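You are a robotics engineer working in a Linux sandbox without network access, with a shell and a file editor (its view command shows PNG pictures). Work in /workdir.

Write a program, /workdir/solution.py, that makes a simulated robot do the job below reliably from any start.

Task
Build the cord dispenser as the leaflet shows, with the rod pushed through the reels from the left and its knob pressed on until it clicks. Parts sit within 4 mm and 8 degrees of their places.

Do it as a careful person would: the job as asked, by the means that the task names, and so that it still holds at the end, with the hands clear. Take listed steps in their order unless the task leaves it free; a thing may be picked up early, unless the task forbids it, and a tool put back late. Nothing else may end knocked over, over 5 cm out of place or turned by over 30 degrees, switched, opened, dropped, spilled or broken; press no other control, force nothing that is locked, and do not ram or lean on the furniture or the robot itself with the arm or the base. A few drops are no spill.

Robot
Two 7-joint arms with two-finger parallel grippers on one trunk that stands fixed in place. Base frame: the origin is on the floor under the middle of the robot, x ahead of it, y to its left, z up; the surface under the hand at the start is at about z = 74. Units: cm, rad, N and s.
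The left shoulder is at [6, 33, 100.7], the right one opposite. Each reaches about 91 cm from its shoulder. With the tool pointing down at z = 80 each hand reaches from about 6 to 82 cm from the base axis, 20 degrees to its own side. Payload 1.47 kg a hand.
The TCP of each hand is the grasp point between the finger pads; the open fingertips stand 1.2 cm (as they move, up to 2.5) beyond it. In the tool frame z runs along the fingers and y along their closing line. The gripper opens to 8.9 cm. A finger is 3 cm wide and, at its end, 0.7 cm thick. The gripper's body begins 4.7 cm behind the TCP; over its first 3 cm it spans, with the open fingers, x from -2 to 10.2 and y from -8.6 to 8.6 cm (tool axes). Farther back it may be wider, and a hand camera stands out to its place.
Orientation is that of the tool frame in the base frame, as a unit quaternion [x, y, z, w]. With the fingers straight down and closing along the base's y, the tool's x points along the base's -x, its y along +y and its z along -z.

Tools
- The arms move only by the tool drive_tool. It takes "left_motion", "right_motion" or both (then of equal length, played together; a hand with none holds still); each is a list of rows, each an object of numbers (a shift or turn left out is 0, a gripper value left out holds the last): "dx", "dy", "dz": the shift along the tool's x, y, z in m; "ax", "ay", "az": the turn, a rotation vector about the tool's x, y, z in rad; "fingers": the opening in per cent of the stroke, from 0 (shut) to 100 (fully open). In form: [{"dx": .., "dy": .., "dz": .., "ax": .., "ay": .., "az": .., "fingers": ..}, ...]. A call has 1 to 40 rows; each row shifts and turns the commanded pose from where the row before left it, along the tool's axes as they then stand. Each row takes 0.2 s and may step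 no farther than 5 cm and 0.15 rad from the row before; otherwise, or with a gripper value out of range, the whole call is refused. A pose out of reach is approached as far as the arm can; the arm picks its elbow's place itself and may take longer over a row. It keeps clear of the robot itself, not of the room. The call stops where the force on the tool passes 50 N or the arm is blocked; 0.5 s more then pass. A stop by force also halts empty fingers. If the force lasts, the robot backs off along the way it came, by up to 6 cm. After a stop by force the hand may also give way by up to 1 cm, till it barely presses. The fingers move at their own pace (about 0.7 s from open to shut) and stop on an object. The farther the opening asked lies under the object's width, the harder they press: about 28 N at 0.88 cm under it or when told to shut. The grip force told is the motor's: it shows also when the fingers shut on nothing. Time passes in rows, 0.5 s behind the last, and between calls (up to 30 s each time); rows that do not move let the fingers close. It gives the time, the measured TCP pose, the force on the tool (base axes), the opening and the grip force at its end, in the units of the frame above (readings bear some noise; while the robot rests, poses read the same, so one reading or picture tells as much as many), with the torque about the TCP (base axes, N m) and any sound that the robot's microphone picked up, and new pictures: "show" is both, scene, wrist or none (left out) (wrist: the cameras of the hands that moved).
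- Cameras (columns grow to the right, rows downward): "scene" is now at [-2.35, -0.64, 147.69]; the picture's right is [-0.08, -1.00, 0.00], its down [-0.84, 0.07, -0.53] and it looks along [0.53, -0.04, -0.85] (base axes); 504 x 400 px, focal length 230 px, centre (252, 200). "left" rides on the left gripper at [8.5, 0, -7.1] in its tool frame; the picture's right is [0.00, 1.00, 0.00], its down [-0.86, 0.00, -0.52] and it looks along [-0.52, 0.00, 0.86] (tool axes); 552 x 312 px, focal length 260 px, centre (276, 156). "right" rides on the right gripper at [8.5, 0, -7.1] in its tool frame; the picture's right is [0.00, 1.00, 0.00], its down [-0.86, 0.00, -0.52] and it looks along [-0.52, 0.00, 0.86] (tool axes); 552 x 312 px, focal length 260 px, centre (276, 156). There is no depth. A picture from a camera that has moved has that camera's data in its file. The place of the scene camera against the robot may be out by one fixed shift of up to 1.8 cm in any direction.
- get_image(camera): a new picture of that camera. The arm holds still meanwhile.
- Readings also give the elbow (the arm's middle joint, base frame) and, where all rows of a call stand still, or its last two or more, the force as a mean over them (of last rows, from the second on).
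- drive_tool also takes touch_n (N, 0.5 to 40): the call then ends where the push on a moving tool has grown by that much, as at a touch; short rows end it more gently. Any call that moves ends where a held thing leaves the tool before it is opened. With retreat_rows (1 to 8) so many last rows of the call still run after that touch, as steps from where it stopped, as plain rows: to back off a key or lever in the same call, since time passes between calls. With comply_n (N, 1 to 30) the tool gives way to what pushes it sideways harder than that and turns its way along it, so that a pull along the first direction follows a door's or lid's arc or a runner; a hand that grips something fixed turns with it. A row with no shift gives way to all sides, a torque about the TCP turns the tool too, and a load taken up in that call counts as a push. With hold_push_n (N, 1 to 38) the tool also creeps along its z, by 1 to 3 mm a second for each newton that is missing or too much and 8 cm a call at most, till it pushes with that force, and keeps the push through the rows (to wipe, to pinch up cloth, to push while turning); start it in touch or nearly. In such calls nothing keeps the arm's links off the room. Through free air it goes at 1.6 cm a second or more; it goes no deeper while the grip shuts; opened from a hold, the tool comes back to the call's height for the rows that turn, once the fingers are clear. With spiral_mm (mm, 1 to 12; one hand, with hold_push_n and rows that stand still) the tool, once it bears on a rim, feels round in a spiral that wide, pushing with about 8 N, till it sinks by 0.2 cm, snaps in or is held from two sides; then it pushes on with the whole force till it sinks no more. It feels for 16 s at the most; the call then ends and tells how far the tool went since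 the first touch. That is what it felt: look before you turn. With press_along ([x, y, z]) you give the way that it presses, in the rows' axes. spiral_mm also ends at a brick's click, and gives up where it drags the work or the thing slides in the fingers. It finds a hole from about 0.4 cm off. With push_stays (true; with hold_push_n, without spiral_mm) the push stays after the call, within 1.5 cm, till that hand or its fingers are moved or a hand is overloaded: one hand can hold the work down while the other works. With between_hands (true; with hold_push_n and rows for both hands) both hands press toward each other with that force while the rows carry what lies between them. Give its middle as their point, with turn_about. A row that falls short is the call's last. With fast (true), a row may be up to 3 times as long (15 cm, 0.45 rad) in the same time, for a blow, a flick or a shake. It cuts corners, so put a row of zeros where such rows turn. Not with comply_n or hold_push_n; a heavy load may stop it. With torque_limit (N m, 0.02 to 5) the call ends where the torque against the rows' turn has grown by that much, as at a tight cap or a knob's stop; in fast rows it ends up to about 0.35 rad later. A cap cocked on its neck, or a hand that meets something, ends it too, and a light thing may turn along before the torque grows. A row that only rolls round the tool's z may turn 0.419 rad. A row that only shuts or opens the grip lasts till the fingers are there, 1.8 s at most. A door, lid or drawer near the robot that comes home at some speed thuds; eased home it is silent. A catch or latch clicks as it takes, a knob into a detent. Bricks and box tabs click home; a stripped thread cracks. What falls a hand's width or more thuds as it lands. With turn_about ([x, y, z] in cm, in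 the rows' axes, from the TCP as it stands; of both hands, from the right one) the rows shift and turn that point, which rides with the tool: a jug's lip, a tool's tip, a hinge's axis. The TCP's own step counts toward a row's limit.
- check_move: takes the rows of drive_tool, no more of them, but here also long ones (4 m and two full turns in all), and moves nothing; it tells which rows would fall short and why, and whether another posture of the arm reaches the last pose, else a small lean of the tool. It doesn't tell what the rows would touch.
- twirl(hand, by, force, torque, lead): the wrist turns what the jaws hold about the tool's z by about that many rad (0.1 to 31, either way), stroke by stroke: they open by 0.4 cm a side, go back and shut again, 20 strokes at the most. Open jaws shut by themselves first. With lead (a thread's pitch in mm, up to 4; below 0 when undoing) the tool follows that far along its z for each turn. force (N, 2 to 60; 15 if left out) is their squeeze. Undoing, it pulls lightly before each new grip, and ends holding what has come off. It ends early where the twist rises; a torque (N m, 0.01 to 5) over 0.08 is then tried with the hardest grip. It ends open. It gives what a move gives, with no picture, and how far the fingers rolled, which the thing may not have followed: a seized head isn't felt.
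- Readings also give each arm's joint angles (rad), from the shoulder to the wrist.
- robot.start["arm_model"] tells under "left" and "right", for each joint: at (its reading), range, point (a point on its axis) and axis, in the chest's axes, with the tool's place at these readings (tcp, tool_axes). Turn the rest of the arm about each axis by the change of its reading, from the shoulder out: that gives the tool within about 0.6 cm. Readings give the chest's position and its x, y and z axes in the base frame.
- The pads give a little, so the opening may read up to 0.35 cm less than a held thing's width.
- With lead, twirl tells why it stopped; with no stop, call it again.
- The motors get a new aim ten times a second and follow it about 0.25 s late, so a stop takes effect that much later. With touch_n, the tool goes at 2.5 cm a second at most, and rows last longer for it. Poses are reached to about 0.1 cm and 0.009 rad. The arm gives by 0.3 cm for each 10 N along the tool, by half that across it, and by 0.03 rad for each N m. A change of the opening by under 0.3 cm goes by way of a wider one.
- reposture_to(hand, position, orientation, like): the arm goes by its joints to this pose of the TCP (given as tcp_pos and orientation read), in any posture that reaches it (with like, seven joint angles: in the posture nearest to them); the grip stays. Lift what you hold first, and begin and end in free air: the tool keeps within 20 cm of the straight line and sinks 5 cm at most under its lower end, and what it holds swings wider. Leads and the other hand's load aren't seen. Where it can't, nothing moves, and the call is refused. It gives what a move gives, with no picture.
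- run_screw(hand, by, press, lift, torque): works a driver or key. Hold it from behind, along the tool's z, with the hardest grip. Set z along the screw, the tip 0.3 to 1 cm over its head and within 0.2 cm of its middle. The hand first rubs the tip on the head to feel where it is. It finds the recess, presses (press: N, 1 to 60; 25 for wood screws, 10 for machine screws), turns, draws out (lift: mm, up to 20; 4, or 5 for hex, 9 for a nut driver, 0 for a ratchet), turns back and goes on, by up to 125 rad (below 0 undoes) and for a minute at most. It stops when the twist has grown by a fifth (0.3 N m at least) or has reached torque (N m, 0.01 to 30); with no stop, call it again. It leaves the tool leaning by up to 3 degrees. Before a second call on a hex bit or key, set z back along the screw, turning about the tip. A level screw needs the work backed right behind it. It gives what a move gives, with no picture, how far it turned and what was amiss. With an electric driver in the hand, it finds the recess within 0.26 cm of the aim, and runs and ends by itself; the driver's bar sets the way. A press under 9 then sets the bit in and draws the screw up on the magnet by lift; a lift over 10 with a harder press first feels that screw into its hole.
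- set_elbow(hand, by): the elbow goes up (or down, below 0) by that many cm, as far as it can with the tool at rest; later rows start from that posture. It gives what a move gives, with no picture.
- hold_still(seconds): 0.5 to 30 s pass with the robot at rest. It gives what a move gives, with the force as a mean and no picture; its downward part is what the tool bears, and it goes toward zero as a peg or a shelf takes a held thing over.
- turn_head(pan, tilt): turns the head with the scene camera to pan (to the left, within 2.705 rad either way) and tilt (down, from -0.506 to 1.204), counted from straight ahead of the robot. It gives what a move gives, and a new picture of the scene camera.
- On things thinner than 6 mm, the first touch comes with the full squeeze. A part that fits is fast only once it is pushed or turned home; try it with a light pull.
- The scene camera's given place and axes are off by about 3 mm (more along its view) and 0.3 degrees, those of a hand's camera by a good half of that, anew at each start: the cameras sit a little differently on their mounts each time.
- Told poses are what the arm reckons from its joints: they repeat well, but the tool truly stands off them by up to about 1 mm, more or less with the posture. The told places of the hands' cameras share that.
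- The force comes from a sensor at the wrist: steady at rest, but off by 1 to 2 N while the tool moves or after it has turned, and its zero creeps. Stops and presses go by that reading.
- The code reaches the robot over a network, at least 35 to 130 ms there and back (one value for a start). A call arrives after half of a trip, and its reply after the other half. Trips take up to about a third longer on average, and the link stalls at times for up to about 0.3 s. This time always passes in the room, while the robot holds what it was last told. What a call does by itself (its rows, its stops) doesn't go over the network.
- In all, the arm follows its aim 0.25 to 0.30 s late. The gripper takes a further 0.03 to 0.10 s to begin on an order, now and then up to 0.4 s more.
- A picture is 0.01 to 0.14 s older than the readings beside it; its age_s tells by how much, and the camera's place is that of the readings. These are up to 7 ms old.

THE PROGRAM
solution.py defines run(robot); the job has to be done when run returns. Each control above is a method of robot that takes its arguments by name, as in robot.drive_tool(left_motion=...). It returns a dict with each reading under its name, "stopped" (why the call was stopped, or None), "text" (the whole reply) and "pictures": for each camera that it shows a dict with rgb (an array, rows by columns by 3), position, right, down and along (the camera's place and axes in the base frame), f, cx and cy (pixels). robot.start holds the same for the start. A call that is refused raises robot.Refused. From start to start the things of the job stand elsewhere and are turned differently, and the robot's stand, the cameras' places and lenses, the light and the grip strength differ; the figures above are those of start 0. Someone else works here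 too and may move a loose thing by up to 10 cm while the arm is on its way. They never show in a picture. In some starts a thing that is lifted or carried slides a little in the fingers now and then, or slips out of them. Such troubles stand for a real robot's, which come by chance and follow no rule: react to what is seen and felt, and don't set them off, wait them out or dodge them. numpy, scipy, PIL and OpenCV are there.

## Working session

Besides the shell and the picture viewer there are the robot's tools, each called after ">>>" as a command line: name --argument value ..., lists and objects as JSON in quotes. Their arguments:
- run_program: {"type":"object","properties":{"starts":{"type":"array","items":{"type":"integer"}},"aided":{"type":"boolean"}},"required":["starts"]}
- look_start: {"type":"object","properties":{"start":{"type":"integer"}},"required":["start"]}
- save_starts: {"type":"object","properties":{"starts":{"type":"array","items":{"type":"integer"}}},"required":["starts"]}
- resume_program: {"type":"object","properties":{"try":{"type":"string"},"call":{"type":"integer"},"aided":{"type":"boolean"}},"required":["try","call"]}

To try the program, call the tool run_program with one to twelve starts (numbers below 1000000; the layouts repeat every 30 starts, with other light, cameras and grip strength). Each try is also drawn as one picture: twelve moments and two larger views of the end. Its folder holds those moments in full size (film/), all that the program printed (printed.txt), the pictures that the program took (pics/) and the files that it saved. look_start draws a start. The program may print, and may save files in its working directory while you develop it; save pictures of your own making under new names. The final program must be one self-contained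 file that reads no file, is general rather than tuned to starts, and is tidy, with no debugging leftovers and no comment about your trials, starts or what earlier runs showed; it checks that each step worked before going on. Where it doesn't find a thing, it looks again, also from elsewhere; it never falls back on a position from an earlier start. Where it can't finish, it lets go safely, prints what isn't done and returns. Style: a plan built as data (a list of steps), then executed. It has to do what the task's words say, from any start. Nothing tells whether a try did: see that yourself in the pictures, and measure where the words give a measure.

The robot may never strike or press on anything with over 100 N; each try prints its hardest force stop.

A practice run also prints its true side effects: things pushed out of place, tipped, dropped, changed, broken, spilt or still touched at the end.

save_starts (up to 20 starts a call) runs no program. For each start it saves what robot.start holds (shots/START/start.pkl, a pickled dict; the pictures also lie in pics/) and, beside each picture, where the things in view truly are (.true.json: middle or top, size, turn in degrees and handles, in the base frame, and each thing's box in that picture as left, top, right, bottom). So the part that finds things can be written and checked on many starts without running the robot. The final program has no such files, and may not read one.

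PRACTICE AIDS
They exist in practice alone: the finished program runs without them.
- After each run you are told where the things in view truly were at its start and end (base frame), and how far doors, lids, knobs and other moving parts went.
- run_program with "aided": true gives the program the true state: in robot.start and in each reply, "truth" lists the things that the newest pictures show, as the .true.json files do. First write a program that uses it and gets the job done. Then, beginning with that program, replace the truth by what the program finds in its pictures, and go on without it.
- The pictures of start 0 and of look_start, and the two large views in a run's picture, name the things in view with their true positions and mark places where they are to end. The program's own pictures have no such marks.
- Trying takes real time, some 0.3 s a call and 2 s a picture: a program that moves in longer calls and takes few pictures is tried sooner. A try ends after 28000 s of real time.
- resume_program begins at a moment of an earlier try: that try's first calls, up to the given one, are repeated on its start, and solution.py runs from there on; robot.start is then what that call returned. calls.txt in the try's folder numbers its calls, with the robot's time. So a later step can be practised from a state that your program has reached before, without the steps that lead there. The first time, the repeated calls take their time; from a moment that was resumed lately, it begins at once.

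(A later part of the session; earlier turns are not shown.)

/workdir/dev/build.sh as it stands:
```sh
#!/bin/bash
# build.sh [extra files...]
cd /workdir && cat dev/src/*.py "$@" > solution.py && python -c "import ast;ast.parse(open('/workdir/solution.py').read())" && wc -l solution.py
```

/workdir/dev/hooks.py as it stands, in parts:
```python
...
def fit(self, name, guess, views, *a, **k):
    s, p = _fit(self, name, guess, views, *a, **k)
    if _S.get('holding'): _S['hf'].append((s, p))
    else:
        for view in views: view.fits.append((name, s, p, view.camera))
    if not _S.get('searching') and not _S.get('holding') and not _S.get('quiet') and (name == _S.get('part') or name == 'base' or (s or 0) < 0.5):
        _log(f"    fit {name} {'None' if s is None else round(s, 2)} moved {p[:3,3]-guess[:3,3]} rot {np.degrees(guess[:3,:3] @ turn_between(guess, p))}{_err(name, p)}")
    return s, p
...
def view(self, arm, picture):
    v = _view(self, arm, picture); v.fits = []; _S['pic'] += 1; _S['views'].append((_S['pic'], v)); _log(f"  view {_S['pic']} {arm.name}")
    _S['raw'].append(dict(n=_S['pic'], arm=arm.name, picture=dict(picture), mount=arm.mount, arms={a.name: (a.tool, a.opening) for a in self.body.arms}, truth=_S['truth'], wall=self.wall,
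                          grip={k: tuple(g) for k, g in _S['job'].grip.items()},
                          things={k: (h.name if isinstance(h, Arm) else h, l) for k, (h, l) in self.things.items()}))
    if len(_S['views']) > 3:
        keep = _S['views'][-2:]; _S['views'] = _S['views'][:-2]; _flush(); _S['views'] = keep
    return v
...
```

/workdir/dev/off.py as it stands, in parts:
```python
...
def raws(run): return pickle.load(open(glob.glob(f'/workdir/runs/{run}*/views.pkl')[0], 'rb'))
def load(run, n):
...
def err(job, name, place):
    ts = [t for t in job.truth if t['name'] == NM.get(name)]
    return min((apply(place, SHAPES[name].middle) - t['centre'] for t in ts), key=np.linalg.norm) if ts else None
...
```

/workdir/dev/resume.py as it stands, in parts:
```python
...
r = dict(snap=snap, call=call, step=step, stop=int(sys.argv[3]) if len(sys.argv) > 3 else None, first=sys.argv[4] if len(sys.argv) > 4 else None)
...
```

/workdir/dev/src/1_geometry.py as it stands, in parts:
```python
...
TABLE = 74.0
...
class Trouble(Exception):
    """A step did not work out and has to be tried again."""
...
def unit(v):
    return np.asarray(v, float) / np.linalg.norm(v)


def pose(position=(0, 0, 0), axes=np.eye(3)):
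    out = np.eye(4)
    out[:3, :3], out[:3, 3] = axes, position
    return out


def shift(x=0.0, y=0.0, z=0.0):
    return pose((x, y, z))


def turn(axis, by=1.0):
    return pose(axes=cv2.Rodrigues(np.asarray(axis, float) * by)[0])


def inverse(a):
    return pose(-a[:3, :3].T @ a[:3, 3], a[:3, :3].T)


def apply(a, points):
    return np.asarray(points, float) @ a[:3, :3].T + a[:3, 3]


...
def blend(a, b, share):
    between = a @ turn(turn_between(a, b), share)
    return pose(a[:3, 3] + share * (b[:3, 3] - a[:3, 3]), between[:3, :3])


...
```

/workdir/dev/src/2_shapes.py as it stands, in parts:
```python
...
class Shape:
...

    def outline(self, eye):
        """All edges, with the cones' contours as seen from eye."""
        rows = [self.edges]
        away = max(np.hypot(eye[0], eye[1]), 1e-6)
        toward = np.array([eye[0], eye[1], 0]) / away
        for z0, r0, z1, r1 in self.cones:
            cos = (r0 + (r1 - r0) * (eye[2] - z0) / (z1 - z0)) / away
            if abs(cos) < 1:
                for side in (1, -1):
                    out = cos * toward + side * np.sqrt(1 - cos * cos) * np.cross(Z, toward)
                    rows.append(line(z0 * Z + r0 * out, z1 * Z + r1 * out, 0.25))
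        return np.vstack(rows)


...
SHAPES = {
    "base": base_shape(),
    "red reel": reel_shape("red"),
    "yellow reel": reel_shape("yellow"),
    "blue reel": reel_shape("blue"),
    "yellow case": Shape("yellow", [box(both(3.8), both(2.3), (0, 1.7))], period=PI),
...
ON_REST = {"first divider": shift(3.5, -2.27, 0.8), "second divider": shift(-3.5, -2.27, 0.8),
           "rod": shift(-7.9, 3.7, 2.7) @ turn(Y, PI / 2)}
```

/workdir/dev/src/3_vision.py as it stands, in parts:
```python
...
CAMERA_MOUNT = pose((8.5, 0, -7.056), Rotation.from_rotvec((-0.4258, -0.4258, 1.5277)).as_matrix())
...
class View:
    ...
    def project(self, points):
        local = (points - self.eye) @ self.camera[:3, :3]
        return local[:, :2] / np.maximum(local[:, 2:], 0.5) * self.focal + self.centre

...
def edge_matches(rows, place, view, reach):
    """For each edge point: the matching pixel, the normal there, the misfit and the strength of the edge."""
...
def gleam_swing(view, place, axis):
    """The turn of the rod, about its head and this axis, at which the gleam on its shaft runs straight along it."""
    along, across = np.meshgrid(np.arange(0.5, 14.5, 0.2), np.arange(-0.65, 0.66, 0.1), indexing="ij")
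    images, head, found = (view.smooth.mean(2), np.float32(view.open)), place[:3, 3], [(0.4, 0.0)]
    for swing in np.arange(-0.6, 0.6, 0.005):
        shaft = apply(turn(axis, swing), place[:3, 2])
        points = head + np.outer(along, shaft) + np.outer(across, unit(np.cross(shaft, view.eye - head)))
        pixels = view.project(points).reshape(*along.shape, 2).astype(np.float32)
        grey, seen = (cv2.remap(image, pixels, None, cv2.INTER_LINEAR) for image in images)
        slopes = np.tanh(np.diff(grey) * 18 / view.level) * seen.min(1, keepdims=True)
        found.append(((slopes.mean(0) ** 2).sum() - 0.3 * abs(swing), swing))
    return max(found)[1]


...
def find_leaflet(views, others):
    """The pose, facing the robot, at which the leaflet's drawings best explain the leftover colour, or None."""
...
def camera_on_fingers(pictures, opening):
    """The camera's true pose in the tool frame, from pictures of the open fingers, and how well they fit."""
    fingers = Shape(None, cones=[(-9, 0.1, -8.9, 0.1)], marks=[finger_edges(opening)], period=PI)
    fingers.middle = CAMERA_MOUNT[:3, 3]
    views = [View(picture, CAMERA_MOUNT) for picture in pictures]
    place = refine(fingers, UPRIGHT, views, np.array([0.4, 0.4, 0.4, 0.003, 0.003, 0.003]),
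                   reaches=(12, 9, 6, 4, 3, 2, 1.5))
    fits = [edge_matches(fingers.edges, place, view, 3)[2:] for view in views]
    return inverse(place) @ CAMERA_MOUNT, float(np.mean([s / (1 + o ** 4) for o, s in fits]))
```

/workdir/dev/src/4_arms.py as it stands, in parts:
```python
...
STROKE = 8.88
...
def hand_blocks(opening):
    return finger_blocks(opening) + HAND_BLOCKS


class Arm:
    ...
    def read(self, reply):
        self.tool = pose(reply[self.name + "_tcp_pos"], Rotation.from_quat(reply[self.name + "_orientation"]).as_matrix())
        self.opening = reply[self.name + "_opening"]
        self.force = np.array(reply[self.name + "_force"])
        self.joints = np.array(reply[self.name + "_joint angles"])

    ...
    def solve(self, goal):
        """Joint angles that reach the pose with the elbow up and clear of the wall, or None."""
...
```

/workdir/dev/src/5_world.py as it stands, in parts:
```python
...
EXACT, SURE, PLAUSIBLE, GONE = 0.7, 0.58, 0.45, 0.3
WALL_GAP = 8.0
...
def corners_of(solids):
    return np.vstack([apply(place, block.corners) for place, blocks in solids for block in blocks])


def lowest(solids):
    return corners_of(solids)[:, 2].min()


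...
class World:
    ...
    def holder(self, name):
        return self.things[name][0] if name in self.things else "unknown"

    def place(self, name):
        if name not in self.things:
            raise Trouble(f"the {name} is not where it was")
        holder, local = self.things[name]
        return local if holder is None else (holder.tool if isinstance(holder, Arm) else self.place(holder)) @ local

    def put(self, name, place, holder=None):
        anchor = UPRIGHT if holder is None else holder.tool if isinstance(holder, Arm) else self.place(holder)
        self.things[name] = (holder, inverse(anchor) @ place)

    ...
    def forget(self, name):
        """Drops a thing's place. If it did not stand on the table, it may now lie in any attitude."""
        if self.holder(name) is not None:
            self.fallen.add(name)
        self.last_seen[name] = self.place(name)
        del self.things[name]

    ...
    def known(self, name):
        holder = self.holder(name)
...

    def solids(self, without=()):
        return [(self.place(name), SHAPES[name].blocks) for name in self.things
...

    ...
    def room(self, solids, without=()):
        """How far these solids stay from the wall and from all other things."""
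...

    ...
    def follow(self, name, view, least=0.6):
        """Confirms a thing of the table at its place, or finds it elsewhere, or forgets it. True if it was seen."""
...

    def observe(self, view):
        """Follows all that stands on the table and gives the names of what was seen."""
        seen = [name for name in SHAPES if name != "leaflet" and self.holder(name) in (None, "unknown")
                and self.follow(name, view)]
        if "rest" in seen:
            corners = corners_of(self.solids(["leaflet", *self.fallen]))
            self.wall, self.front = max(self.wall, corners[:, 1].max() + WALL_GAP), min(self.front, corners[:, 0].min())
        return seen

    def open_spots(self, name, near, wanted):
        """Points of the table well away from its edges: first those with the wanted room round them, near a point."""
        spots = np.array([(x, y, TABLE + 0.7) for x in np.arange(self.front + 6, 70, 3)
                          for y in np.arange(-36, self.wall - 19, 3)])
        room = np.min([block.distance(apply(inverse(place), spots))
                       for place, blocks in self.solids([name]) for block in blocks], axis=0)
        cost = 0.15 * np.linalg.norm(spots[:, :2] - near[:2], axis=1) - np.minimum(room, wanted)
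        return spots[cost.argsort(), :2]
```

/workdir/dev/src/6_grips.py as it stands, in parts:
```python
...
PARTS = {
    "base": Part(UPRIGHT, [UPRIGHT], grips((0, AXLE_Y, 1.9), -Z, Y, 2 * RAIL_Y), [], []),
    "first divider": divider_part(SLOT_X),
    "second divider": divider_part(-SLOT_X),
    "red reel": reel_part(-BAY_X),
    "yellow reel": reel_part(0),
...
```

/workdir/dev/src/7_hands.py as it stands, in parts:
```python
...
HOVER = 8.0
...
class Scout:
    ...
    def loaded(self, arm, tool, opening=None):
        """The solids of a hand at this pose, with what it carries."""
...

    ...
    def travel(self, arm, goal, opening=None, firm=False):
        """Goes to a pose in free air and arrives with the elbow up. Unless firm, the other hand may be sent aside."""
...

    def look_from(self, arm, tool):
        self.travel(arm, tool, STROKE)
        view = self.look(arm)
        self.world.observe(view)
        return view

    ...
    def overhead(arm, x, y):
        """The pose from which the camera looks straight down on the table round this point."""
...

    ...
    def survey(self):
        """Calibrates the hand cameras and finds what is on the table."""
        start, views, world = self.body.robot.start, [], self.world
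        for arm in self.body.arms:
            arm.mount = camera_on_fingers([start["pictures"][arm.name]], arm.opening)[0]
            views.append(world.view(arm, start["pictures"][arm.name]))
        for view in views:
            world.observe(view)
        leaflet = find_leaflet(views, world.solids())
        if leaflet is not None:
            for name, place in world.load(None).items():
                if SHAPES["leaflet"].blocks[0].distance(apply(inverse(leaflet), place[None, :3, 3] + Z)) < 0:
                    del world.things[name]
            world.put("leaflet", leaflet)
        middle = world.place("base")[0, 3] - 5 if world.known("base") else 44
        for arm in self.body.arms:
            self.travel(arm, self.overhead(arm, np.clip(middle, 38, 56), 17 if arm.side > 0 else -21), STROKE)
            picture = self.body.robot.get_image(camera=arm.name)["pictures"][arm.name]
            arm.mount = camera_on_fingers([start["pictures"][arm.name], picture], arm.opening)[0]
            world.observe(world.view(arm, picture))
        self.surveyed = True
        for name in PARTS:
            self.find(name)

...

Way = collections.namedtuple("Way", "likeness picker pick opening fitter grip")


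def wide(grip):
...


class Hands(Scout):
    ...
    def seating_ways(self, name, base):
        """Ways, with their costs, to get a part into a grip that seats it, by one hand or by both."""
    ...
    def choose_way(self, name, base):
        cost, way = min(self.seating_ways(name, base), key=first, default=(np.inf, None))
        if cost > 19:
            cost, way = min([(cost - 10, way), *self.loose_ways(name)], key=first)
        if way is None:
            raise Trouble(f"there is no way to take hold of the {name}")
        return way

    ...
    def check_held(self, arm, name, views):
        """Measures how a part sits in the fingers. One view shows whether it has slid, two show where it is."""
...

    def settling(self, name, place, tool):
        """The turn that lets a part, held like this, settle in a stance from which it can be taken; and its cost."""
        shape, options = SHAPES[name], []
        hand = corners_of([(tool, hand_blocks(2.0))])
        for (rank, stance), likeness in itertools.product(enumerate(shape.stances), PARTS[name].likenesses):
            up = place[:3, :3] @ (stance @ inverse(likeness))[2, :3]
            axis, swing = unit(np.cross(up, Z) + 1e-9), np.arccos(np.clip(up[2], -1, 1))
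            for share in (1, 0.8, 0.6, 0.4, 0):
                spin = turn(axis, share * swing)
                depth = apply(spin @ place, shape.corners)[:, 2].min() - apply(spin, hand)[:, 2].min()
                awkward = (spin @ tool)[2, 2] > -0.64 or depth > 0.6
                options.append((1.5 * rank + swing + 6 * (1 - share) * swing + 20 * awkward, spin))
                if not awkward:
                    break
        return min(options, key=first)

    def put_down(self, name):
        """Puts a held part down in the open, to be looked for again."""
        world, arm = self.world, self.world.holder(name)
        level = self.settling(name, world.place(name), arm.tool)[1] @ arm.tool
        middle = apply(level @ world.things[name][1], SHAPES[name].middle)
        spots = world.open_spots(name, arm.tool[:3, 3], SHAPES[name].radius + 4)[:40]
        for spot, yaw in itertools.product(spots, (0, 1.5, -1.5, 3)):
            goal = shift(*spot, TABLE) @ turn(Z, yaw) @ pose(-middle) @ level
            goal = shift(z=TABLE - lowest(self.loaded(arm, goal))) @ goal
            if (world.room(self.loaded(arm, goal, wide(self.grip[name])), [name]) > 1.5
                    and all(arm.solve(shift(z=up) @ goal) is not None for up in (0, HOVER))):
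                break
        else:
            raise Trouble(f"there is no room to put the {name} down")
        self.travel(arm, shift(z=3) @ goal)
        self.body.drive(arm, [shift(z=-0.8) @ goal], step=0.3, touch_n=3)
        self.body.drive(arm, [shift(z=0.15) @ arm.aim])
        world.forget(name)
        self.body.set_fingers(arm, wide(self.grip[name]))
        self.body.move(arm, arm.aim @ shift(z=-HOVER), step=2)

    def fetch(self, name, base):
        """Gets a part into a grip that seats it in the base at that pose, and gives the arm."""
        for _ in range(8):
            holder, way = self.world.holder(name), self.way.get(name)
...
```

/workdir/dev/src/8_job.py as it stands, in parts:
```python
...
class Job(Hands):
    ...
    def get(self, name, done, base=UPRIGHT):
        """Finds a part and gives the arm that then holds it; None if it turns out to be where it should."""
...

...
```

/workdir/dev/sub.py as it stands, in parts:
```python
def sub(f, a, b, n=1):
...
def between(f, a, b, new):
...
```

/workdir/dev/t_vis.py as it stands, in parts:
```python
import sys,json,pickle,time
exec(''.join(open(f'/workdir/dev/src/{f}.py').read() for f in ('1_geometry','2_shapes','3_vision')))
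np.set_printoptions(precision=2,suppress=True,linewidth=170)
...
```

View /tmp/g.png

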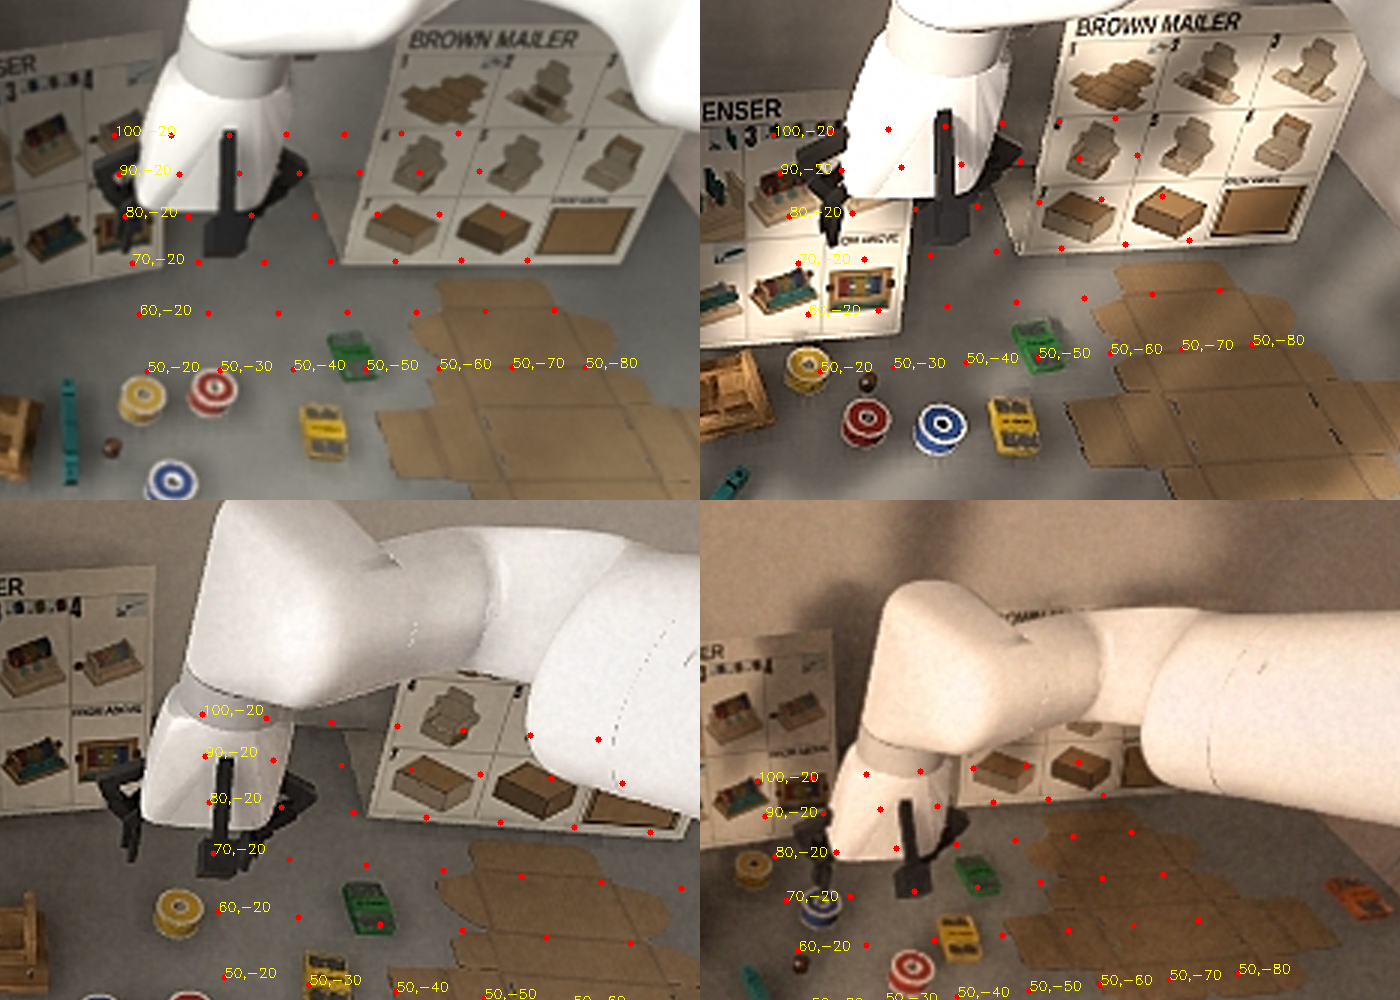

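```bash
cd /workdir; export OMP_NUM_THREADS=1; cat > dev/t_gleam.py <<'E'
exec(open('/workdir/dev/off.py').read())
import re
def scores(view, place, axis):
    along, across = np.meshgrid(np.arange(0.5, 14.5, 0.2), np.arange(-0.65, 0.66, 0.1), indexing="ij")
    images, head, out = (view.smooth.mean(2), np.float32(view.open)), place[:3, 3], []
    for swing in SW:
        shaft = apply(turn(axis, swing), place[:3, 2])
        points = head + np.outer(along, shaft) + np.outer(across, unit(np.cross(shaft, view.eye - head)))
        pixels = view.project(points).reshape(*along.shape, 2).astype(np.float32)
        grey, seen = (cv2.remap(image, pixels, None, cv2.INTER_LINEAR) for image in images)
        out.append((np.tanh(np.diff(grey) * 18 / view.level) * seen.min(1, keepdims=True)).mean(0))
    return np.array(out)
SW=np.arange(-0.6, 0.6, 0.005); data=[]
for d in sorted(glob.glob('/workdir/runs/02[2-9]*/dev.log')+glob.glob('/workdir/runs/0[3-9]*/dev.log')):
    run=d.split('/')[-2]; last=None; k=0
    for l in open(d):
        m=re.match(r'\s+view (\d+) (\w+)',l)
        if m: last=int(m[1])
        if 'held2 rod' in l:
            k+=1
            if k>2 and '027_start28' not in run: continue
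            job,v,arm=load(run,last); w=job.world
            if arm.name!='right': continue
            # truth-based head: keep the model's head, nominal pitch
            left=job.body.left; vl=load(run,last-1)[1]
            try:
                if w.follow('base',vl,0.2):
                    s,b=w.fit('base',w.place('base'),[v])
                    if (s or 0)>PLAUSIBLE: v.camera=w.place('base')@inverse(b)@v.camera
                job.check_held(left,'rod',[vl,v])
            except Trouble as e: print(run,e); continue
            p=w.place('rod'); t=[t for t in job.truth if t['name']=='reel rod']
            data.append((run,last,scores(v,p,left.tool[:3,1]),np.degrees(np.arcsin(p[2,2])),t[0].get('tilt') if t else None))
    raws.cache_clear()
pickle.dump(data,open('/tmp/gleam.pkl','wb'))
E
time python dev/t_gleam.py; cat > /tmp/t.py <<'E'
import pickle,numpy as np
SW=np.arange(-0.6, 0.6, 0.005)
for run,n,S,p,t in pickle.load(open('/tmp/gleam.pkl','rb')):
    a=(S**2).sum(1)-0.3*abs(SW)
    b=2*np.sqrt((np.maximum(S,0)**2).sum(1)*(np.minimum(S,0)**2).sum(1))-0.3*abs(SW)
    def rep(a):
        i=a.argmax(); far=a[abs(SW-SW[i])>0.12].max()
        return '%6.1f %.2f/%.2f'%(np.degrees(SW[i]),a[i],far)
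    print(run[2:],n,'p %.1f'%p,t,'|',rep(a),'|',rep(b))
E
python /tmp/t.py
```

```text
2_start10 65 p 0.2 89 |   -0.6 1.18/-0.01 |   -0.6 1.17/-0.02
2_start10 67 p 0.2 90 |   -0.3 2.19/0.20 |   -0.3 2.17/0.16
2_start11 61 p -0.1 90 |   -1.1 0.92/0.00 |   -1.1 0.91/-0.01
2_start11 63 p -0.3 91 |    0.0 1.09/0.18 |    0.0 1.08/0.17
2_start4 57 p 0.1 90 |    0.3 1.36/0.01 |    0.3 1.26/-0.02
2_start4 59 p 0.2 91 |    0.9 2.11/0.13 |    0.3 1.99/0.13
2_start5 63 p 0.2 90 |    0.0 1.41/0.03 |    0.0 1.40/-0.03
2_start5 65 p 0.3 91 |    1.4 2.67/0.27 |    1.4 2.67/0.25
2_start6 65 p 0.3 90 |   -0.3 1.24/0.13 |   -0.3 1.24/0.13
2_start6 67 p 0.3 92 |    1.4 2.20/0.25 |    1.4 2.20/0.22
2_start7 61 p -0.0 90 |    0.0 0.77/0.16 |    0.3 0.76/-0.03
2_start7 63 p 0.1 88 |   -1.4 1.67/0.18 |   -1.4 1.60/0.09
2_start8 61 p -0.1 90 |    0.3 0.84/0.08 |    0.3 0.81/-0.01
2_start8 63 p -0.1 91 |    0.6 0.79/0.44 |    0.6 0.45/0.23
2_start9 73 p -0.4 90 |   -0.6 1.21/0.04 |   -0.6 1.19/-0.01
2_start9 75 p -0.4 91 |   -0.3 2.57/0.14 |   -0.3 2.56/0.14
3_start12 61 p -0.2 90 |    0.0 1.32/0.02 |    0.0 1.32/-0.00
3_start12 63 p -0.1 90 |   -0.9 2.65/0.42 |   -0.9 2.62/0.41
3_start13 67 p 0.5 87 |   -2.9 0.68/0.04 |   -2.9 0.68/0.02
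3_start13 69 p 0.2 87 |   -3.2 1.63/0.30 |   -3.2 1.62/0.25
3_start15 59 p -0.2 89 |    1.1 1.15/0.11 |    1.1 1.15/0.00
3_start15 61 p -0.2 89 |   -0.3 1.23/0.29 |   -0.3 1.18/0.13
3_start16 65 p -0.1 90 |   -0.9 0.90/0.05 |   -0.9 0.89/0.01
3_start16 67 p -0.1 90 |    0.0 1.57/0.26 |    0.6 1.54/0.14
3_start17 65 p -0.3 90 |   -0.9 1.35/0.12 |   -0.9 1.34/0.01
3_start17 67 p -0.3 90 |    0.0 2.23/0.18 |    0.0 2.21/0.11
3_start6 62 p 0.2 90 |    0.3 1.39/0.13 |    0.3 1.35/0.09
3_start6 64 p 0.2 90 |   -0.9 2.26/0.13 |   -0.9 2.25/0.10
3_start9 63 p -0.4 90 |   -0.9 1.62/0.23 |   -0.9 1.62/-0.03
3_start9 65 p 0.1 89 |   -1.4 3.04/0.14 |   -1.4 3.04/0.10
4_start13 61 p 0.2 90 |   -0.9 0.79/0.08 |   -0.9 0.78/0.02
4_start13 63 p 0.1 90 |   -0.3 1.86/0.86 |   -0.3 1.69/0.81
4_start14 61 p 0.1 90 |    0.0 1.65/0.14 |    0.0 1.64/0.12
4_start14 63 p 0.1 90 |   -0.9 2.83/0.14 |   -0.9 2.80/0.14
4_start18 59 p -0.2 90 |    0.0 1.42/0.10 |    0.0 1.41/0.09
4_start18 61 p -0.2 90 |    0.0 2.38/0.34 |    0.0 2.25/0.29
4_start19 71 p -0.4 90 |   -0.3 1.01/0.02 |   -0.3 1.00/0.02
4_start19 73 p -0.4 90 |   -0.6 1.69/0.14 |   -0.6 1.69/0.14
4_start20 67 p -0.1 90 |    0.0 1.31/0.02 |    0.0 1.31/-0.01
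4_start20 69 p -0.1 90 |   -0.3 2.42/0.20 |   -0.3 2.38/0.12
4_start21 59 p -0.3 90 |   -0.6 1.20/-0.01 |   -0.6 1.19/-0.02
4_start21 61 p -0.1 90 |   -0.6 2.03/0.23 |   -0.6 2.02/0.22
6_start22 59 p 0.4 90 |    0.3 1.14/0.07 |    0.3 1.12/0.06
6_start22 61 p -0.2 90 |    0.0 2.94/0.17 |    0.0 2.94/0.14
6_start23 61 p 0.3 89 |   -0.6 0.89/0.15 |    0.0 0.87/0.08
6_start23 63 p -0.0 89 |   -0.6 1.62/0.24 |   -0.6 1.58/0.21
6_start24 59 p 0.0 87 |   -2.0 1.48/0.06 |   -2.6 1.45/-0.01
6_start24 61 p -0.3 89 |   -0.3 2.52/0.28 |   -0.3 2.44/0.15
6_start25 61 p -0.0 90 |    0.0 1.31/0.08 |    0.0 1.31/0.06
6_start25 63 p 0.1 90 |    0.6 2.44/0.22 |    0.6 2.43/0.13
6_start26 65 p -0.4 90 |   -0.9 1.44/0.00 |   -0.9 1.41/-0.02
6_start26 67 p -0.4 90 |    0.0 2.10/0.18 |    0.0 2.01/0.10
6_start27 65 p -0.1 90 |   -0.6 1.32/0.20 |   -0.6 1.30/0.13
6_start27 67 p 0.1 90 |    0.0 2.45/0.87 |    0.0 2.40/0.45
6_start28 61 p -0.3 90 |    0.0 0.77/0.50 |    0.0 0.74/0.19
6_start28 63 p -0.2 90 |   -1.1 0.96/0.85 |   -1.1 0.95/0.51
6_start29 63 p 0.1 90 |   -0.3 1.21/0.03 |   -0.3 1.20/0.03
6_start29 65 p 0.1 90 |    0.0 2.05/0.26 |    0.0 2.01/0.14
7_start28 63 p -0.2 90 |    0.0 1.34/0.36 |    0.0 1.31/0.05
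7_start28 65 p -0.2 90 |    1.7 1.29/1.20 |    1.7 1.29/0.28
7_start28 67 p -0.3 89 |   15.2 1.27/1.08 |    0.3 1.02/0.13
7_start30 61 p -0.2 90 |    2.3 0.86/0.03 |    2.0 0.85/0.00
7_start30 63 p -0.1 88 |   -1.7 1.55/0.26 |   -1.7 1.53/0.12
7_start31 67 p -0.3 90 |    0.3 1.14/0.10 |    0.3 1.14/0.05
7_start31 69 p -0.3 90 |    0.3 1.46/0.18 |    0.0 1.45/0.15
7_start32 65 p -0.2 90 |   -1.4 1.10/0.02 |   -1.1 1.06/-0.01
7_start32 67 p -0.1 91 |    0.9 1.74/0.26 |    1.1 1.70/0.18
7_start33 69 p -0.2 90 |    0.0 1.14/0.23 |    0.0 1.12/0.23
7_start33 71 p -0.2 90 |    0.3 1.20/0.23 |    0.3 1.16/0.16
7_start35 63 p 0.1 90 |   -0.3 1.14/0.10 |   -0.3 1.14/-0.02
7_start35 65 p 0.1 90 |   -0.6 2.23/0.44 |   -0.6 2.21/0.43
7_start38 59 p 0.2 90 |    0.9 1.42/0.02 |   -0.3 1.36/0.02
7_start38 61 p 0.2 89 |   -0.3 2.36/0.10 |   -0.3 2.28/0.10
7_start42 67 p -0.2 89 |   -2.3 0.75/0.03 |   -2.3 0.73/0.00
7_start42 69 p -0.0 91 |    0.0 2.11/1.00 |    0.0 2.03/0.91
7_start45 61 p -0.2 90 |   -0.6 1.27/0.15 |   -0.6 1.27/-0.03
7_start45 63 p -0.0 90 |    1.1 2.32/0.56 |    1.1 2.29/0.10
7_start46 63 p 0.2 90 |    0.0 1.60/0.10 |    0.0 1.58/0.03
7_start46 65 p 0.2 90 |    0.3 2.34/0.19 |    0.3 2.31/0.11
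7_start47 63 p -0.3 90 |    0.0 0.86/0.04 |    0.0 0.85/0.01
7_start47 65 p -0.1 90 |   -0.3 1.85/0.26 |   -0.3 1.85/0.26
7_start58 65 p -0.5 90 |   -0.3 0.74/0.05 |   -0.3 0.71/0.03
7_start58 67 p -0.4 90 |   -0.9 1.59/0.14 |   -0.9 1.57/0.09
real	0m22.346s
user	0m20.899s
sys	0m1.215s
```

```bash
cd /workdir; export OMP_NUM_THREADS=1; cat > /tmp/e.py <<'E'
exec(open('/workdir/dev/sub.py').read())
sub('3_vision','''        slopes = np.tanh(np.diff(grey) * 18 / view.level) * seen.min(1, keepdims=True)
        found.append(((slopes.mean(0) ** 2).sum() - 0.3 * abs(swing), swing))
''','''        slopes = (np.tanh(np.diff(grey) * 18 / view.level) * seen.min(1, keepdims=True)).mean(0)
        ridge = 2 * np.linalg.norm(slopes[slopes > 0]) * np.linalg.norm(slopes[slopes < 0])
        found.append((ridge - 0.3 * abs(swing), swing))
''')
sub('2_shapes','''    def outline(self, eye):
''','''    def laid(self, attitude, spot):
        """The pose with this attitude at which the shape touches the table, its middle over the spot."""
        x, y = spot - apply(attitude, self.middle)[:2]
        return shift(x, y, TABLE - apply(attitude, self.corners)[:, 2].min()) @ attitude

    def outline(self, eye):
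''')
sub('7_hands','''    def look_from(self, arm, tool):
        self.travel(arm, tool, STROKE)
''','''    def look_from(self, arm, tool):
        if self.world.room([(tool, hand_blocks(STROKE))]) < 1:
            raise Trouble(f"there is no room for the {arm.name} hand to look from")
        self.travel(arm, tool, STROKE)
''')
between('7_hands','''        start, views, world = self.body.robot.start, [], self.world
''','''        self.surveyed = True
''','''        start, world = self.body.robot.start["pictures"], self.world
        for arm in self.body.arms:
            arm.mount = camera_on_fingers([start[arm.name]], arm.opening)
        views = [world.view(arm, start[arm.name]) for arm in self.body.arms]
        for view in views:
            world.observe(view)
        if (leaflet := find_leaflet(views, world.solids())) is not None:
            world.put("leaflet", leaflet)
        middle, views = world.place("base")[0, 3] - 5 if world.known("base") else 44, []
        for arm in self.body.arms:
            self.travel(arm, self.overhead(arm, np.clip(middle, 38, 56), 17 if arm.side > 0 else -21), STROKE)
            picture = self.body.robot.get_image(camera=arm.name)["pictures"][arm.name]
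            arm.mount = camera_on_fingers([start[arm.name], picture], arm.opening)
            views.append(world.view(arm, picture))
        world.confirm(views)
''')
sub('3_vision','''from pictures of the open fingers, and how well they fit."""''','''from pictures of the open fingers."""''')
sub('3_vision','''    fits = [edge_matches(fingers.edges, place, view, 3)[2:] for view in views]
    return inverse(place) @ CAMERA_MOUNT, float(np.mean([s / (1 + o ** 4) for o, s in fits]))
''','''    return inverse(place) @ CAMERA_MOUNT
''')
sub('5_world','''    def open_spots(self''','''    def confirm(self, views):
        """Drops what these views don't bear out, such as a drawing taken for a part, and seeks it anew in them."""
        seen = [name for view in views for name in self.observe(view)]
        for name in self.load(None):
            if name not in seen + ["leaflet"]:
                self.forget(name)
                for view in views:
                    self.follow(name, view)

    def open_spots(self''')
sub('7_hands','''        if way is None:
            raise Trouble(f"there is no way''','''        if way is None:
            self.world.forget(name)
            raise Trouble(f"there is no way''')
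sub('7_hands','''        if cost > 19:
''','''        if cost > AWKWARD:
''')
sub('7_hands','''Way = collections.namedtuple("Way", "likeness picker pick opening fitter grip")
''','''Way = collections.namedtuple("Way", "likeness picker pick opening fitter grip")
AWKWARD = 19
''')
between('7_hands','''    def settling(self''','''        self.travel(arm, shift(z=3) @ goal)
''','''    def settling(self, name, place, tool):
        """For a part that is held like this and is to settle in a stance: the cost, the hand's turn and the whole turn."""
        shape, options = SHAPES[name], []
        hand = corners_of([(tool, hand_blocks(2.0))])
        for (rank, stance), likeness in itertools.product(enumerate(shape.stances), PARTS[name].likenesses):
            up = place[:3, :3] @ (stance @ inverse(likeness))[2, :3]
            axis, swing = unit(np.cross(up, Z) + 1e-9), np.arccos(np.clip(up[2], -1, 1))
            for share in (1, 0.8, 0.6, 0.4, 0):
                spin = turn(axis, share * swing)
                depth = apply(spin @ place, shape.corners)[:, 2].min() - apply(spin, hand)[:, 2].min()
                awkward = (spin @ tool)[2, 2] > -0.64 or depth > 0.6
                options.append((1.5 * rank + swing + 6 * (1 - share) * swing + 20 * awkward, spin, turn(axis, swing)))
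                if not awkward:
                    break
        return min(options, key=first)

    def seats_from(self, name, place):
        """Whether the held part could be taken in a grip that seats it, if it lay at this pose."""
        world, held = self.world, self.world.things[name]
        world.put(name, place)
        handy = world.known("base") and any(cost < AWKWARD for cost, _ in self.seating_ways(name, world.place("base")))
        world.things[name] = held
        return handy

    def resting_goal(self, arm, name):
        """The tool's pose that lays its part down in the open, if possible so that it is handy to take again."""
        world, shape, place, goals = self.world, SHAPES[name], self.world.place(name), []
        _, spin, whole = self.settling(name, place, arm.tool)
        near = blend(place, world.place("base"), 0.4) if world.known("base") else place
        for spot, yaw in itertools.product(world.open_spots(name, near[:3, 3], shape.radius + 4)[:40], (0, 1, -1, 2, -2, 3)):
            goal = shape.laid(turn(Z, yaw) @ spin @ place, spot) @ inverse(world.things[name][1])
            goal = shift(z=TABLE - lowest(self.loaded(arm, goal))) @ goal
            if (len(goals) < 30 and world.room(self.loaded(arm, goal, wide(self.grip[name])), [name]) > 1.5
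                    and all(arm.solve(shift(z=up) @ goal) is not None for up in (0, HOVER))):
                goals.append(goal)
                if self.seats_from(name, shape.laid(turn(Z, yaw) @ whole @ place, spot)):
                    return goal
        if not goals:
            raise Trouble(f"there is no room to put the {name} down")
        return goals[0]

    def put_down(self, name):
        """Puts a held part down in the open, to be looked for again."""
        world, arm = self.world, self.world.holder(name)
        goal = self.resting_goal(arm, name)
''')
E
cat dev/sub.py; python /tmp/e.py; sed -n '/def survey/,/def is_surveyed/p;/def put_down/,/def fetch/p' dev/src/7_hands.py; grep -n "camera_on_fingers" dev/*.py; cat dev/t_start.py dev/resume.py
```

```text
def sub(f, a, b, n=1):
    f = f if '/' in f else [x for x in __import__('glob').glob('/workdir/dev/src/*.py') if f in x][0]
    s = open(f).read(); assert s.count(a) >= 1, (f, a); assert n != 1 or s.count(a) == 1, ('many', f, a); open(f, 'w').write(s.replace(a, b))
def between(f, a, b, new):
    f = [x for x in __import__('glob').glob('/workdir/dev/src/*.py') if f in x][0]
    s = open(f).read(); i = s.index(a); j = s.index(b, i) if b else len(s); open(f, 'w').write(s[:i] + new + s[j:])
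    def survey(self):
        """Calibrates the hand cameras and finds what is on the table."""
        start, world = self.body.robot.start["pictures"], self.world
        for arm in self.body.arms:
            arm.mount = camera_on_fingers([start[arm.name]], arm.opening)
        views = [world.view(arm, start[arm.name]) for arm in self.body.arms]
        for view in views:
            world.observe(view)
        if (leaflet := find_leaflet(views, world.solids())) is not None:
            world.put("leaflet", leaflet)
        middle, views = world.place("base")[0, 3] - 5 if world.known("base") else 44, []
        for arm in self.body.arms:
            self.travel(arm, self.overhead(arm, np.clip(middle, 38, 56), 17 if arm.side > 0 else -21), STROKE)
            picture = self.body.robot.get_image(camera=arm.name)["pictures"][arm.name]
            arm.mount = camera_on_fingers([start[arm.name], picture], arm.opening)
            views.append(world.view(arm, picture))
        world.confirm(views)
        self.surveyed = True
        for name in PARTS:
            self.find(name)

    def is_surveyed(self):
    def put_down(self, name):
        """Puts a held part down in the open, to be looked for again."""
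        world, arm = self.world, self.world.holder(name)
        goal = self.resting_goal(arm, name)
        self.travel(arm, shift(z=3) @ goal)
        self.body.drive(arm, [shift(z=-0.8) @ goal], step=0.3, touch_n=3)
        self.body.drive(arm, [shift(z=0.15) @ arm.aim])
        world.forget(name)
        self.body.set_fingers(arm, wide(self.grip[name]))
        self.body.move(arm, arm.aim @ shift(z=-HOVER), step=2)

    def fetch(self, name, base):
dev/t_start.py:11:        arm.mount = camera_on_fingers([st["pictures"][arm.name]], arm.opening)[0]; views.append(w.view(arm, st['pictures'][arm.name]))
dev/t_sur.py:12:        a.mount,q=camera_on_fingers([log[0]['pictures'][a.name],log[k]['pictures'][a.name]],a.opening)
dev/t_vis.py:8:        t0=time.time(); pic=s['pictures'][h]; m,q=camera_on_fingers([pic],s[h+'_opening'])
"""Checks what the two start pictures give against the truth."""
import sys, pickle, json, glob, types, time
exec(''.join(open(f).read() for f in sorted(glob.glob('/workdir/dev/src/*.py'))))
np.set_printoptions(precision=1, suppress=True, linewidth=200)
NM={'base':'dispenser base','red reel':'red cord reel','yellow reel':'yellow cord reel','blue reel':'blue cord reel','yellow case':'yellow sample case','green case':'green sample case','comb':'cord comb','rest':'parts rest','knob':'rod knob'}
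for s in map(int, sys.argv[1:]):
    st = pickle.load(open(f'/workdir/shots/{s}/start.pkl', 'rb')); job = Job(types.SimpleNamespace(start=st)); w = job.world
    T={t['name']:t for f in glob.glob(f'/workdir/shots/{s}/pics/*.true.json') for t in json.load(open(f))['things']}
    views=[]
    for arm in job.body.arms:
        arm.mount = camera_on_fingers([st["pictures"][arm.name]], arm.opening)[0]; views.append(w.view(arm, st['pictures'][arm.name]))
    for v in views: w.observe(v)
    bad=[]; miss=[]; leaflet=find_leaflet(views,w.solids())
    for name, place in w.load(None).items():
        if SHAPES["leaflet"].blocks[0].distance(apply(inverse(leaflet), place[None, :3, 3] + Z)) < 0: del w.things[name]
    for n,tn in NM.items():
        if not w.known(n): miss.append(n); continue
        e=apply(w.place(n),SHAPES[n].middle)[:2]-T[tn]['centre'][:2] if tn in T else np.array([99,99])
        if np.linalg.norm(e)>0.8: bad.append((n,e,w.place(n)[:3,3],[round(w.fit(n,w.place(n),[v])[0] or 0,2) for v in views]))
    print(s,'miss',miss,'bad',bad,'leaflet',find_leaflet(views,w.solids()) is not None,flush=True)
"""resume.py RUN CALL [STOP [first-code]]: builds solution.py to resume RUN after CALL."""
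import sys, glob, pickle, base64, subprocess
run, call = glob.glob(f'/workdir/runs/{sys.argv[1]}*')[0], int(sys.argv[2])
snap = pickle.load(open(run + '/snaps.pkl', 'rb'))[call]
step = snap['step']
r = dict(snap=snap, call=call, step=step, stop=int(sys.argv[3]) if len(sys.argv) > 3 else None, first=sys.argv[4] if len(sys.argv) > 4 else None)
open('/tmp/resume_data.py', 'w').write(f"\nimport pickle, base64\nRESUME = pickle.loads(base64.b64decode({base64.b64encode(pickle.dumps(r))!r}))\n")
subprocess.run(['/workdir/dev/build.sh', '/tmp/resume_data.py', 'dev/hooks.py']); print(run, call, step)
```

```bash
cd /workdir; export OMP_NUM_THREADS=1; cat > /tmp/e.py <<'E'
exec(open('/workdir/dev/sub.py').read())
between('5_world','''    def observe(self''','''    def open_spots(self''','''    def follow_all(self, view):
        """Follows all that stands on the table and gives the names of what was seen."""
        return [name for name in SHAPES if name != "leaflet" and self.holder(name) in (None, "unknown")
                and self.follow(name, view)]

    def widen_bounds(self):
        """The table reaches at least as far as what stands on it, and the wall is some way beyond."""
        if self.known("rest"):
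            corners = corners_of(self.solids(["leaflet", *self.fallen]))
            self.wall, self.front = max(self.wall, corners[:, 1].max() + WALL_GAP), min(self.front, corners[:, 0].min())

    def observe(self, view):
        seen = self.follow_all(view)
        if "rest" in seen:
            self.widen_bounds()
        return seen

    def confirm(self, views):
        """Drops what these views don't bear out, such as a drawing taken for a part, and seeks it anew in them."""
        seen = [name for view in views for name in self.follow_all(view)]
        for name in self.load(None):
            if name not in seen + ["leaflet"]:
                self.forget(name)
                for view in views:
                    self.follow(name, view)
        self.widen_bounds()

''')
sub('7_hands','''        for view in views:
            world.observe(view)
        if (leaflet''','''        for view in views:
            world.follow_all(view)
        if (leaflet''')
sub('/workdir/dev/t_start.py','arm.opening)[0]','arm.opening)')
E
python /tmp/e.py; cat > dev/t_conf.py <<'E'
"""Replays the survey's four views of earlier runs."""
exec(open('/workdir/dev/off.py').read())
for d in sys.argv[1:]:
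    run=d.rstrip('/').split('/')[-1]; R=raws(run); job=load(run,1)[0]; w=job.world; w.things={name: ("rest", local) for name, local in ON_REST.items()}; w.wall=35
    V=[load(run,n)[1] for n in (1,2,3,4)]; job.truth=[t for r in R[:5] for t in r['truth']]
    for v in V[:2]: w.follow_all(v)
    l=find_leaflet(V[:2],w.solids())
    if l is not None: w.put('leaflet',l)
    before=set(w.load(None)); w.confirm(V[2:])
    bad={n:err(job,n,w.place(n)) for n in w.load(None) if n!='leaflet'}
    print(run,'wall %.0f front %.0f'%(w.wall,w.front),'redone',list(w.last_seen),'missing',[n for n in SHAPES if not w.known(n)],'bad',{n:e for n,e in bad.items() if e is None or np.linalg.norm(e[:2])>0.5},flush=True)
    raws.cache_clear()
E
(python dev/t_conf.py runs/027_* runs/024_* > /tmp/p1.txt 2>&1 & python dev/t_conf.py runs/026_* runs/022_* > /tmp/p2.txt 2>&1; wait); cat /tmp/p1.txt /tmp/p2.txt | cut -c1-250; python dev/resume.py 027_start28 202
```

```text
027_start28 wall 43 front 25 redone ['knob'] missing [] bad {}
027_start30 wall 40 front 27 redone [] missing ['green case'] bad {}
027_start31 wall 42 front 31 redone [] missing ['green case'] bad {}
027_start32 wall 42 front 37 redone [] missing ['green case'] bad {}
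027_start33 wall 38 front 29 redone ['green case'] missing ['green case'] bad {}
027_start35 wall 39 front 30 redone ['yellow reel', 'knob', 'green case'] missing ['yellow reel', 'green case'] bad {}
027_start38 wall 41 front 40 redone [] missing [] bad {}
027_start42 wall 38 front 23 redone [] missing [] bad {}
027_start45 wall 45 front 40 redone ['comb'] missing ['green case', 'comb'] bad {}
027_start46 wall 45 front 24 redone [] missing [] bad {}
027_start47 wall 47 front 27 redone ['knob', 'green case'] missing ['green case'] bad {}
027_start58 wall 43 front 25 redone ['knob'] missing [] bad {}
024_start13 wall 43 front 37 redone [] missing [] bad {}
024_start14 wall 45 front 24 redone [] missing [] bad {}
024_start18 wall 48 front 29 redone [] missing ['green case'] bad {}
024_start19 wall 38 front 23 redone [] missing ['green case'] bad {}
024_start20 wall 54 front 32 redone ['knob'] missing ['green case'] bad {}
024_start21 wall 42 front 40 redone ['green case'] missing ['green case'] bad {}
026_start22 wall 41 front 29 redone ['yellow reel', 'knob'] missing ['yellow reel'] bad {}
026_start23 wall 43 front 32 redone ['green case', 'knob'] missing ['green case', 'knob'] bad {}
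026_start24 wall 52 front 36 redone [] missing ['green case'] bad {}
026_start25 wall 45 front 34 redone [] missing ['green case'] bad {}
026_start26 wall 39 front 22 redone [] missing ['green case'] bad {}
026_start27 wall 49 front 26 redone [] missing ['green case'] bad {}
026_start28 wall 43 front 25 redone ['knob'] missing ['green case'] bad {}
026_start29 wall 41 front 25 redone [] missing [] bad {}
022_start10 wall 44 front 24 redone [] missing ['green case'] bad {}
022_start11 wall 42 front 32 redone [] missing ['green case'] bad {}
022_start4 wall 41 front 31 redone [] missing [] bad {}
022_start5 wall 39 front 30 redone ['yellow reel'] missing ['yellow reel', 'green case'] bad {}
022_start6 wall 52 front 26 redone [] missing ['green case'] bad {}
022_start7 wall 43 front 34 redone [] missing [] bad {}
022_start8 wall 41 front 40 redone [] missing [] bad {}
022_start9 wall 45 front 34 redone [] missing ['green case'] bad {}
2190 solution.py
/workdir/runs/027_start28 202 7
```

>>> resume_program --try "027_start28" --call 202 --aided true

```text
start 28: the program ran to its end; ended at 627 s after 143 calls; force stops 0; side effects: none; picture: runs/028_start28/film.png
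truly, at the start (base frame, cm): dispenser base middle [40.7, 2.5, 77.1], turned 78.0 degrees; divider middle [29.2, 27.3, 76.6], turned -79.0 degrees; divider middle [30.5, 20.4, 76.6], turned -79.0 degrees; red cord reel middle [45.6, -29.0, 75.5], turned 76.0 degrees; yellow cord reel middle [44.5, -19.7, 75.5], turned 19.0 degrees; blue cord reel middle [32.1, -21.8, 75.5], turned -83.0 degrees; reel rod middle [35.5, 26.1, 76.7], turned 10.0 degrees; cord comb middle [40.3, -10.0, 75.5], turned 178.0 degrees; rod knob middle [37.8, -15.3, 75.1], turned -168.0 degrees; parts rest middle [32.0, 24.3, 75.4], turned -79.0 degrees; yellow sample case middle [40.0, -42.5, 74.8], turned -6.0 degrees; leaflet middle [73.2, -2.9, 87.3], turned -76.0 degrees
truly, at the end (base frame, cm): dispenser base middle [46.4, 6.0, 77.1], turned -91.0 degrees; divider middle [47.6, 8.0, 77.4], turned -91.0 degrees; divider middle [47.5, 3.8, 77.4], turned -91.0 degrees; red cord reel middle [47.6, 9.9, 78.7], turned 179.0 degrees; yellow cord reel middle [47.5, 5.7, 78.7], turned -1.0 degrees; blue cord reel middle [47.5, 1.5, 78.7], turned 179.0 degrees; reel rod middle [47.6, 6.2, 78.9], turned -1.0 degrees; cord comb middle [42.2, 6.0, 77.1], turned 89.0 degrees; rod knob middle [47.5, -2.3, 78.9], turned 179.0 degrees; parts rest middle [32.0, 24.3, 75.4], turned -79.0 degrees; yellow sample case middle [40.0, -42.5, 74.8], turned -6.0 degrees; brown mailer left inner wall middle [38.7, -53.6, 74.1], turned to 0.0 degrees (shut 90.0, open 0.0); brown mailer left wall top middle [38.7, -57.0, 74.1], turned to 0.0 degrees (shut 90.0, open 0.0); brown mailer left outer wall middle [38.7, -60.5, 74.1], turned to -0.0 degrees (shut 90.0, open 0.0); brown mailer left front ear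 middle [30.3, -61.6, 74.1], turned to -0.0 degrees (shut 90.0, open 0.0); leaflet middle [73.2, -2.9, 87.3], turned -76.0 degrees
truly, parts that move: brown mailer left inner wall turns from 90 (shut) to 0 (open) degrees: 0 at the start, 0 to 0 on the way, 0 at the end; brown mailer left wall top turns from 90 (shut) to 0 (open) degrees: 0 at the start, 0 to 0 on the way, 0 at the end; brown mailer left outer wall turns from 90 (shut) to 0 (open) degrees: -0 at the start, -0 to -0 on the way, -0 at the end; brown mailer left back ear turns from 90 (shut) to 0 (open) degrees: 0 at the start, 0 to 0 on the way, 0 at the end; brown mailer left front ear turns from 90 (shut) to 0 (open) degrees: -0 at the start, -0 to -0 on the way, -0 at the end
calls 345 views 40 real 483 cpu 33
```

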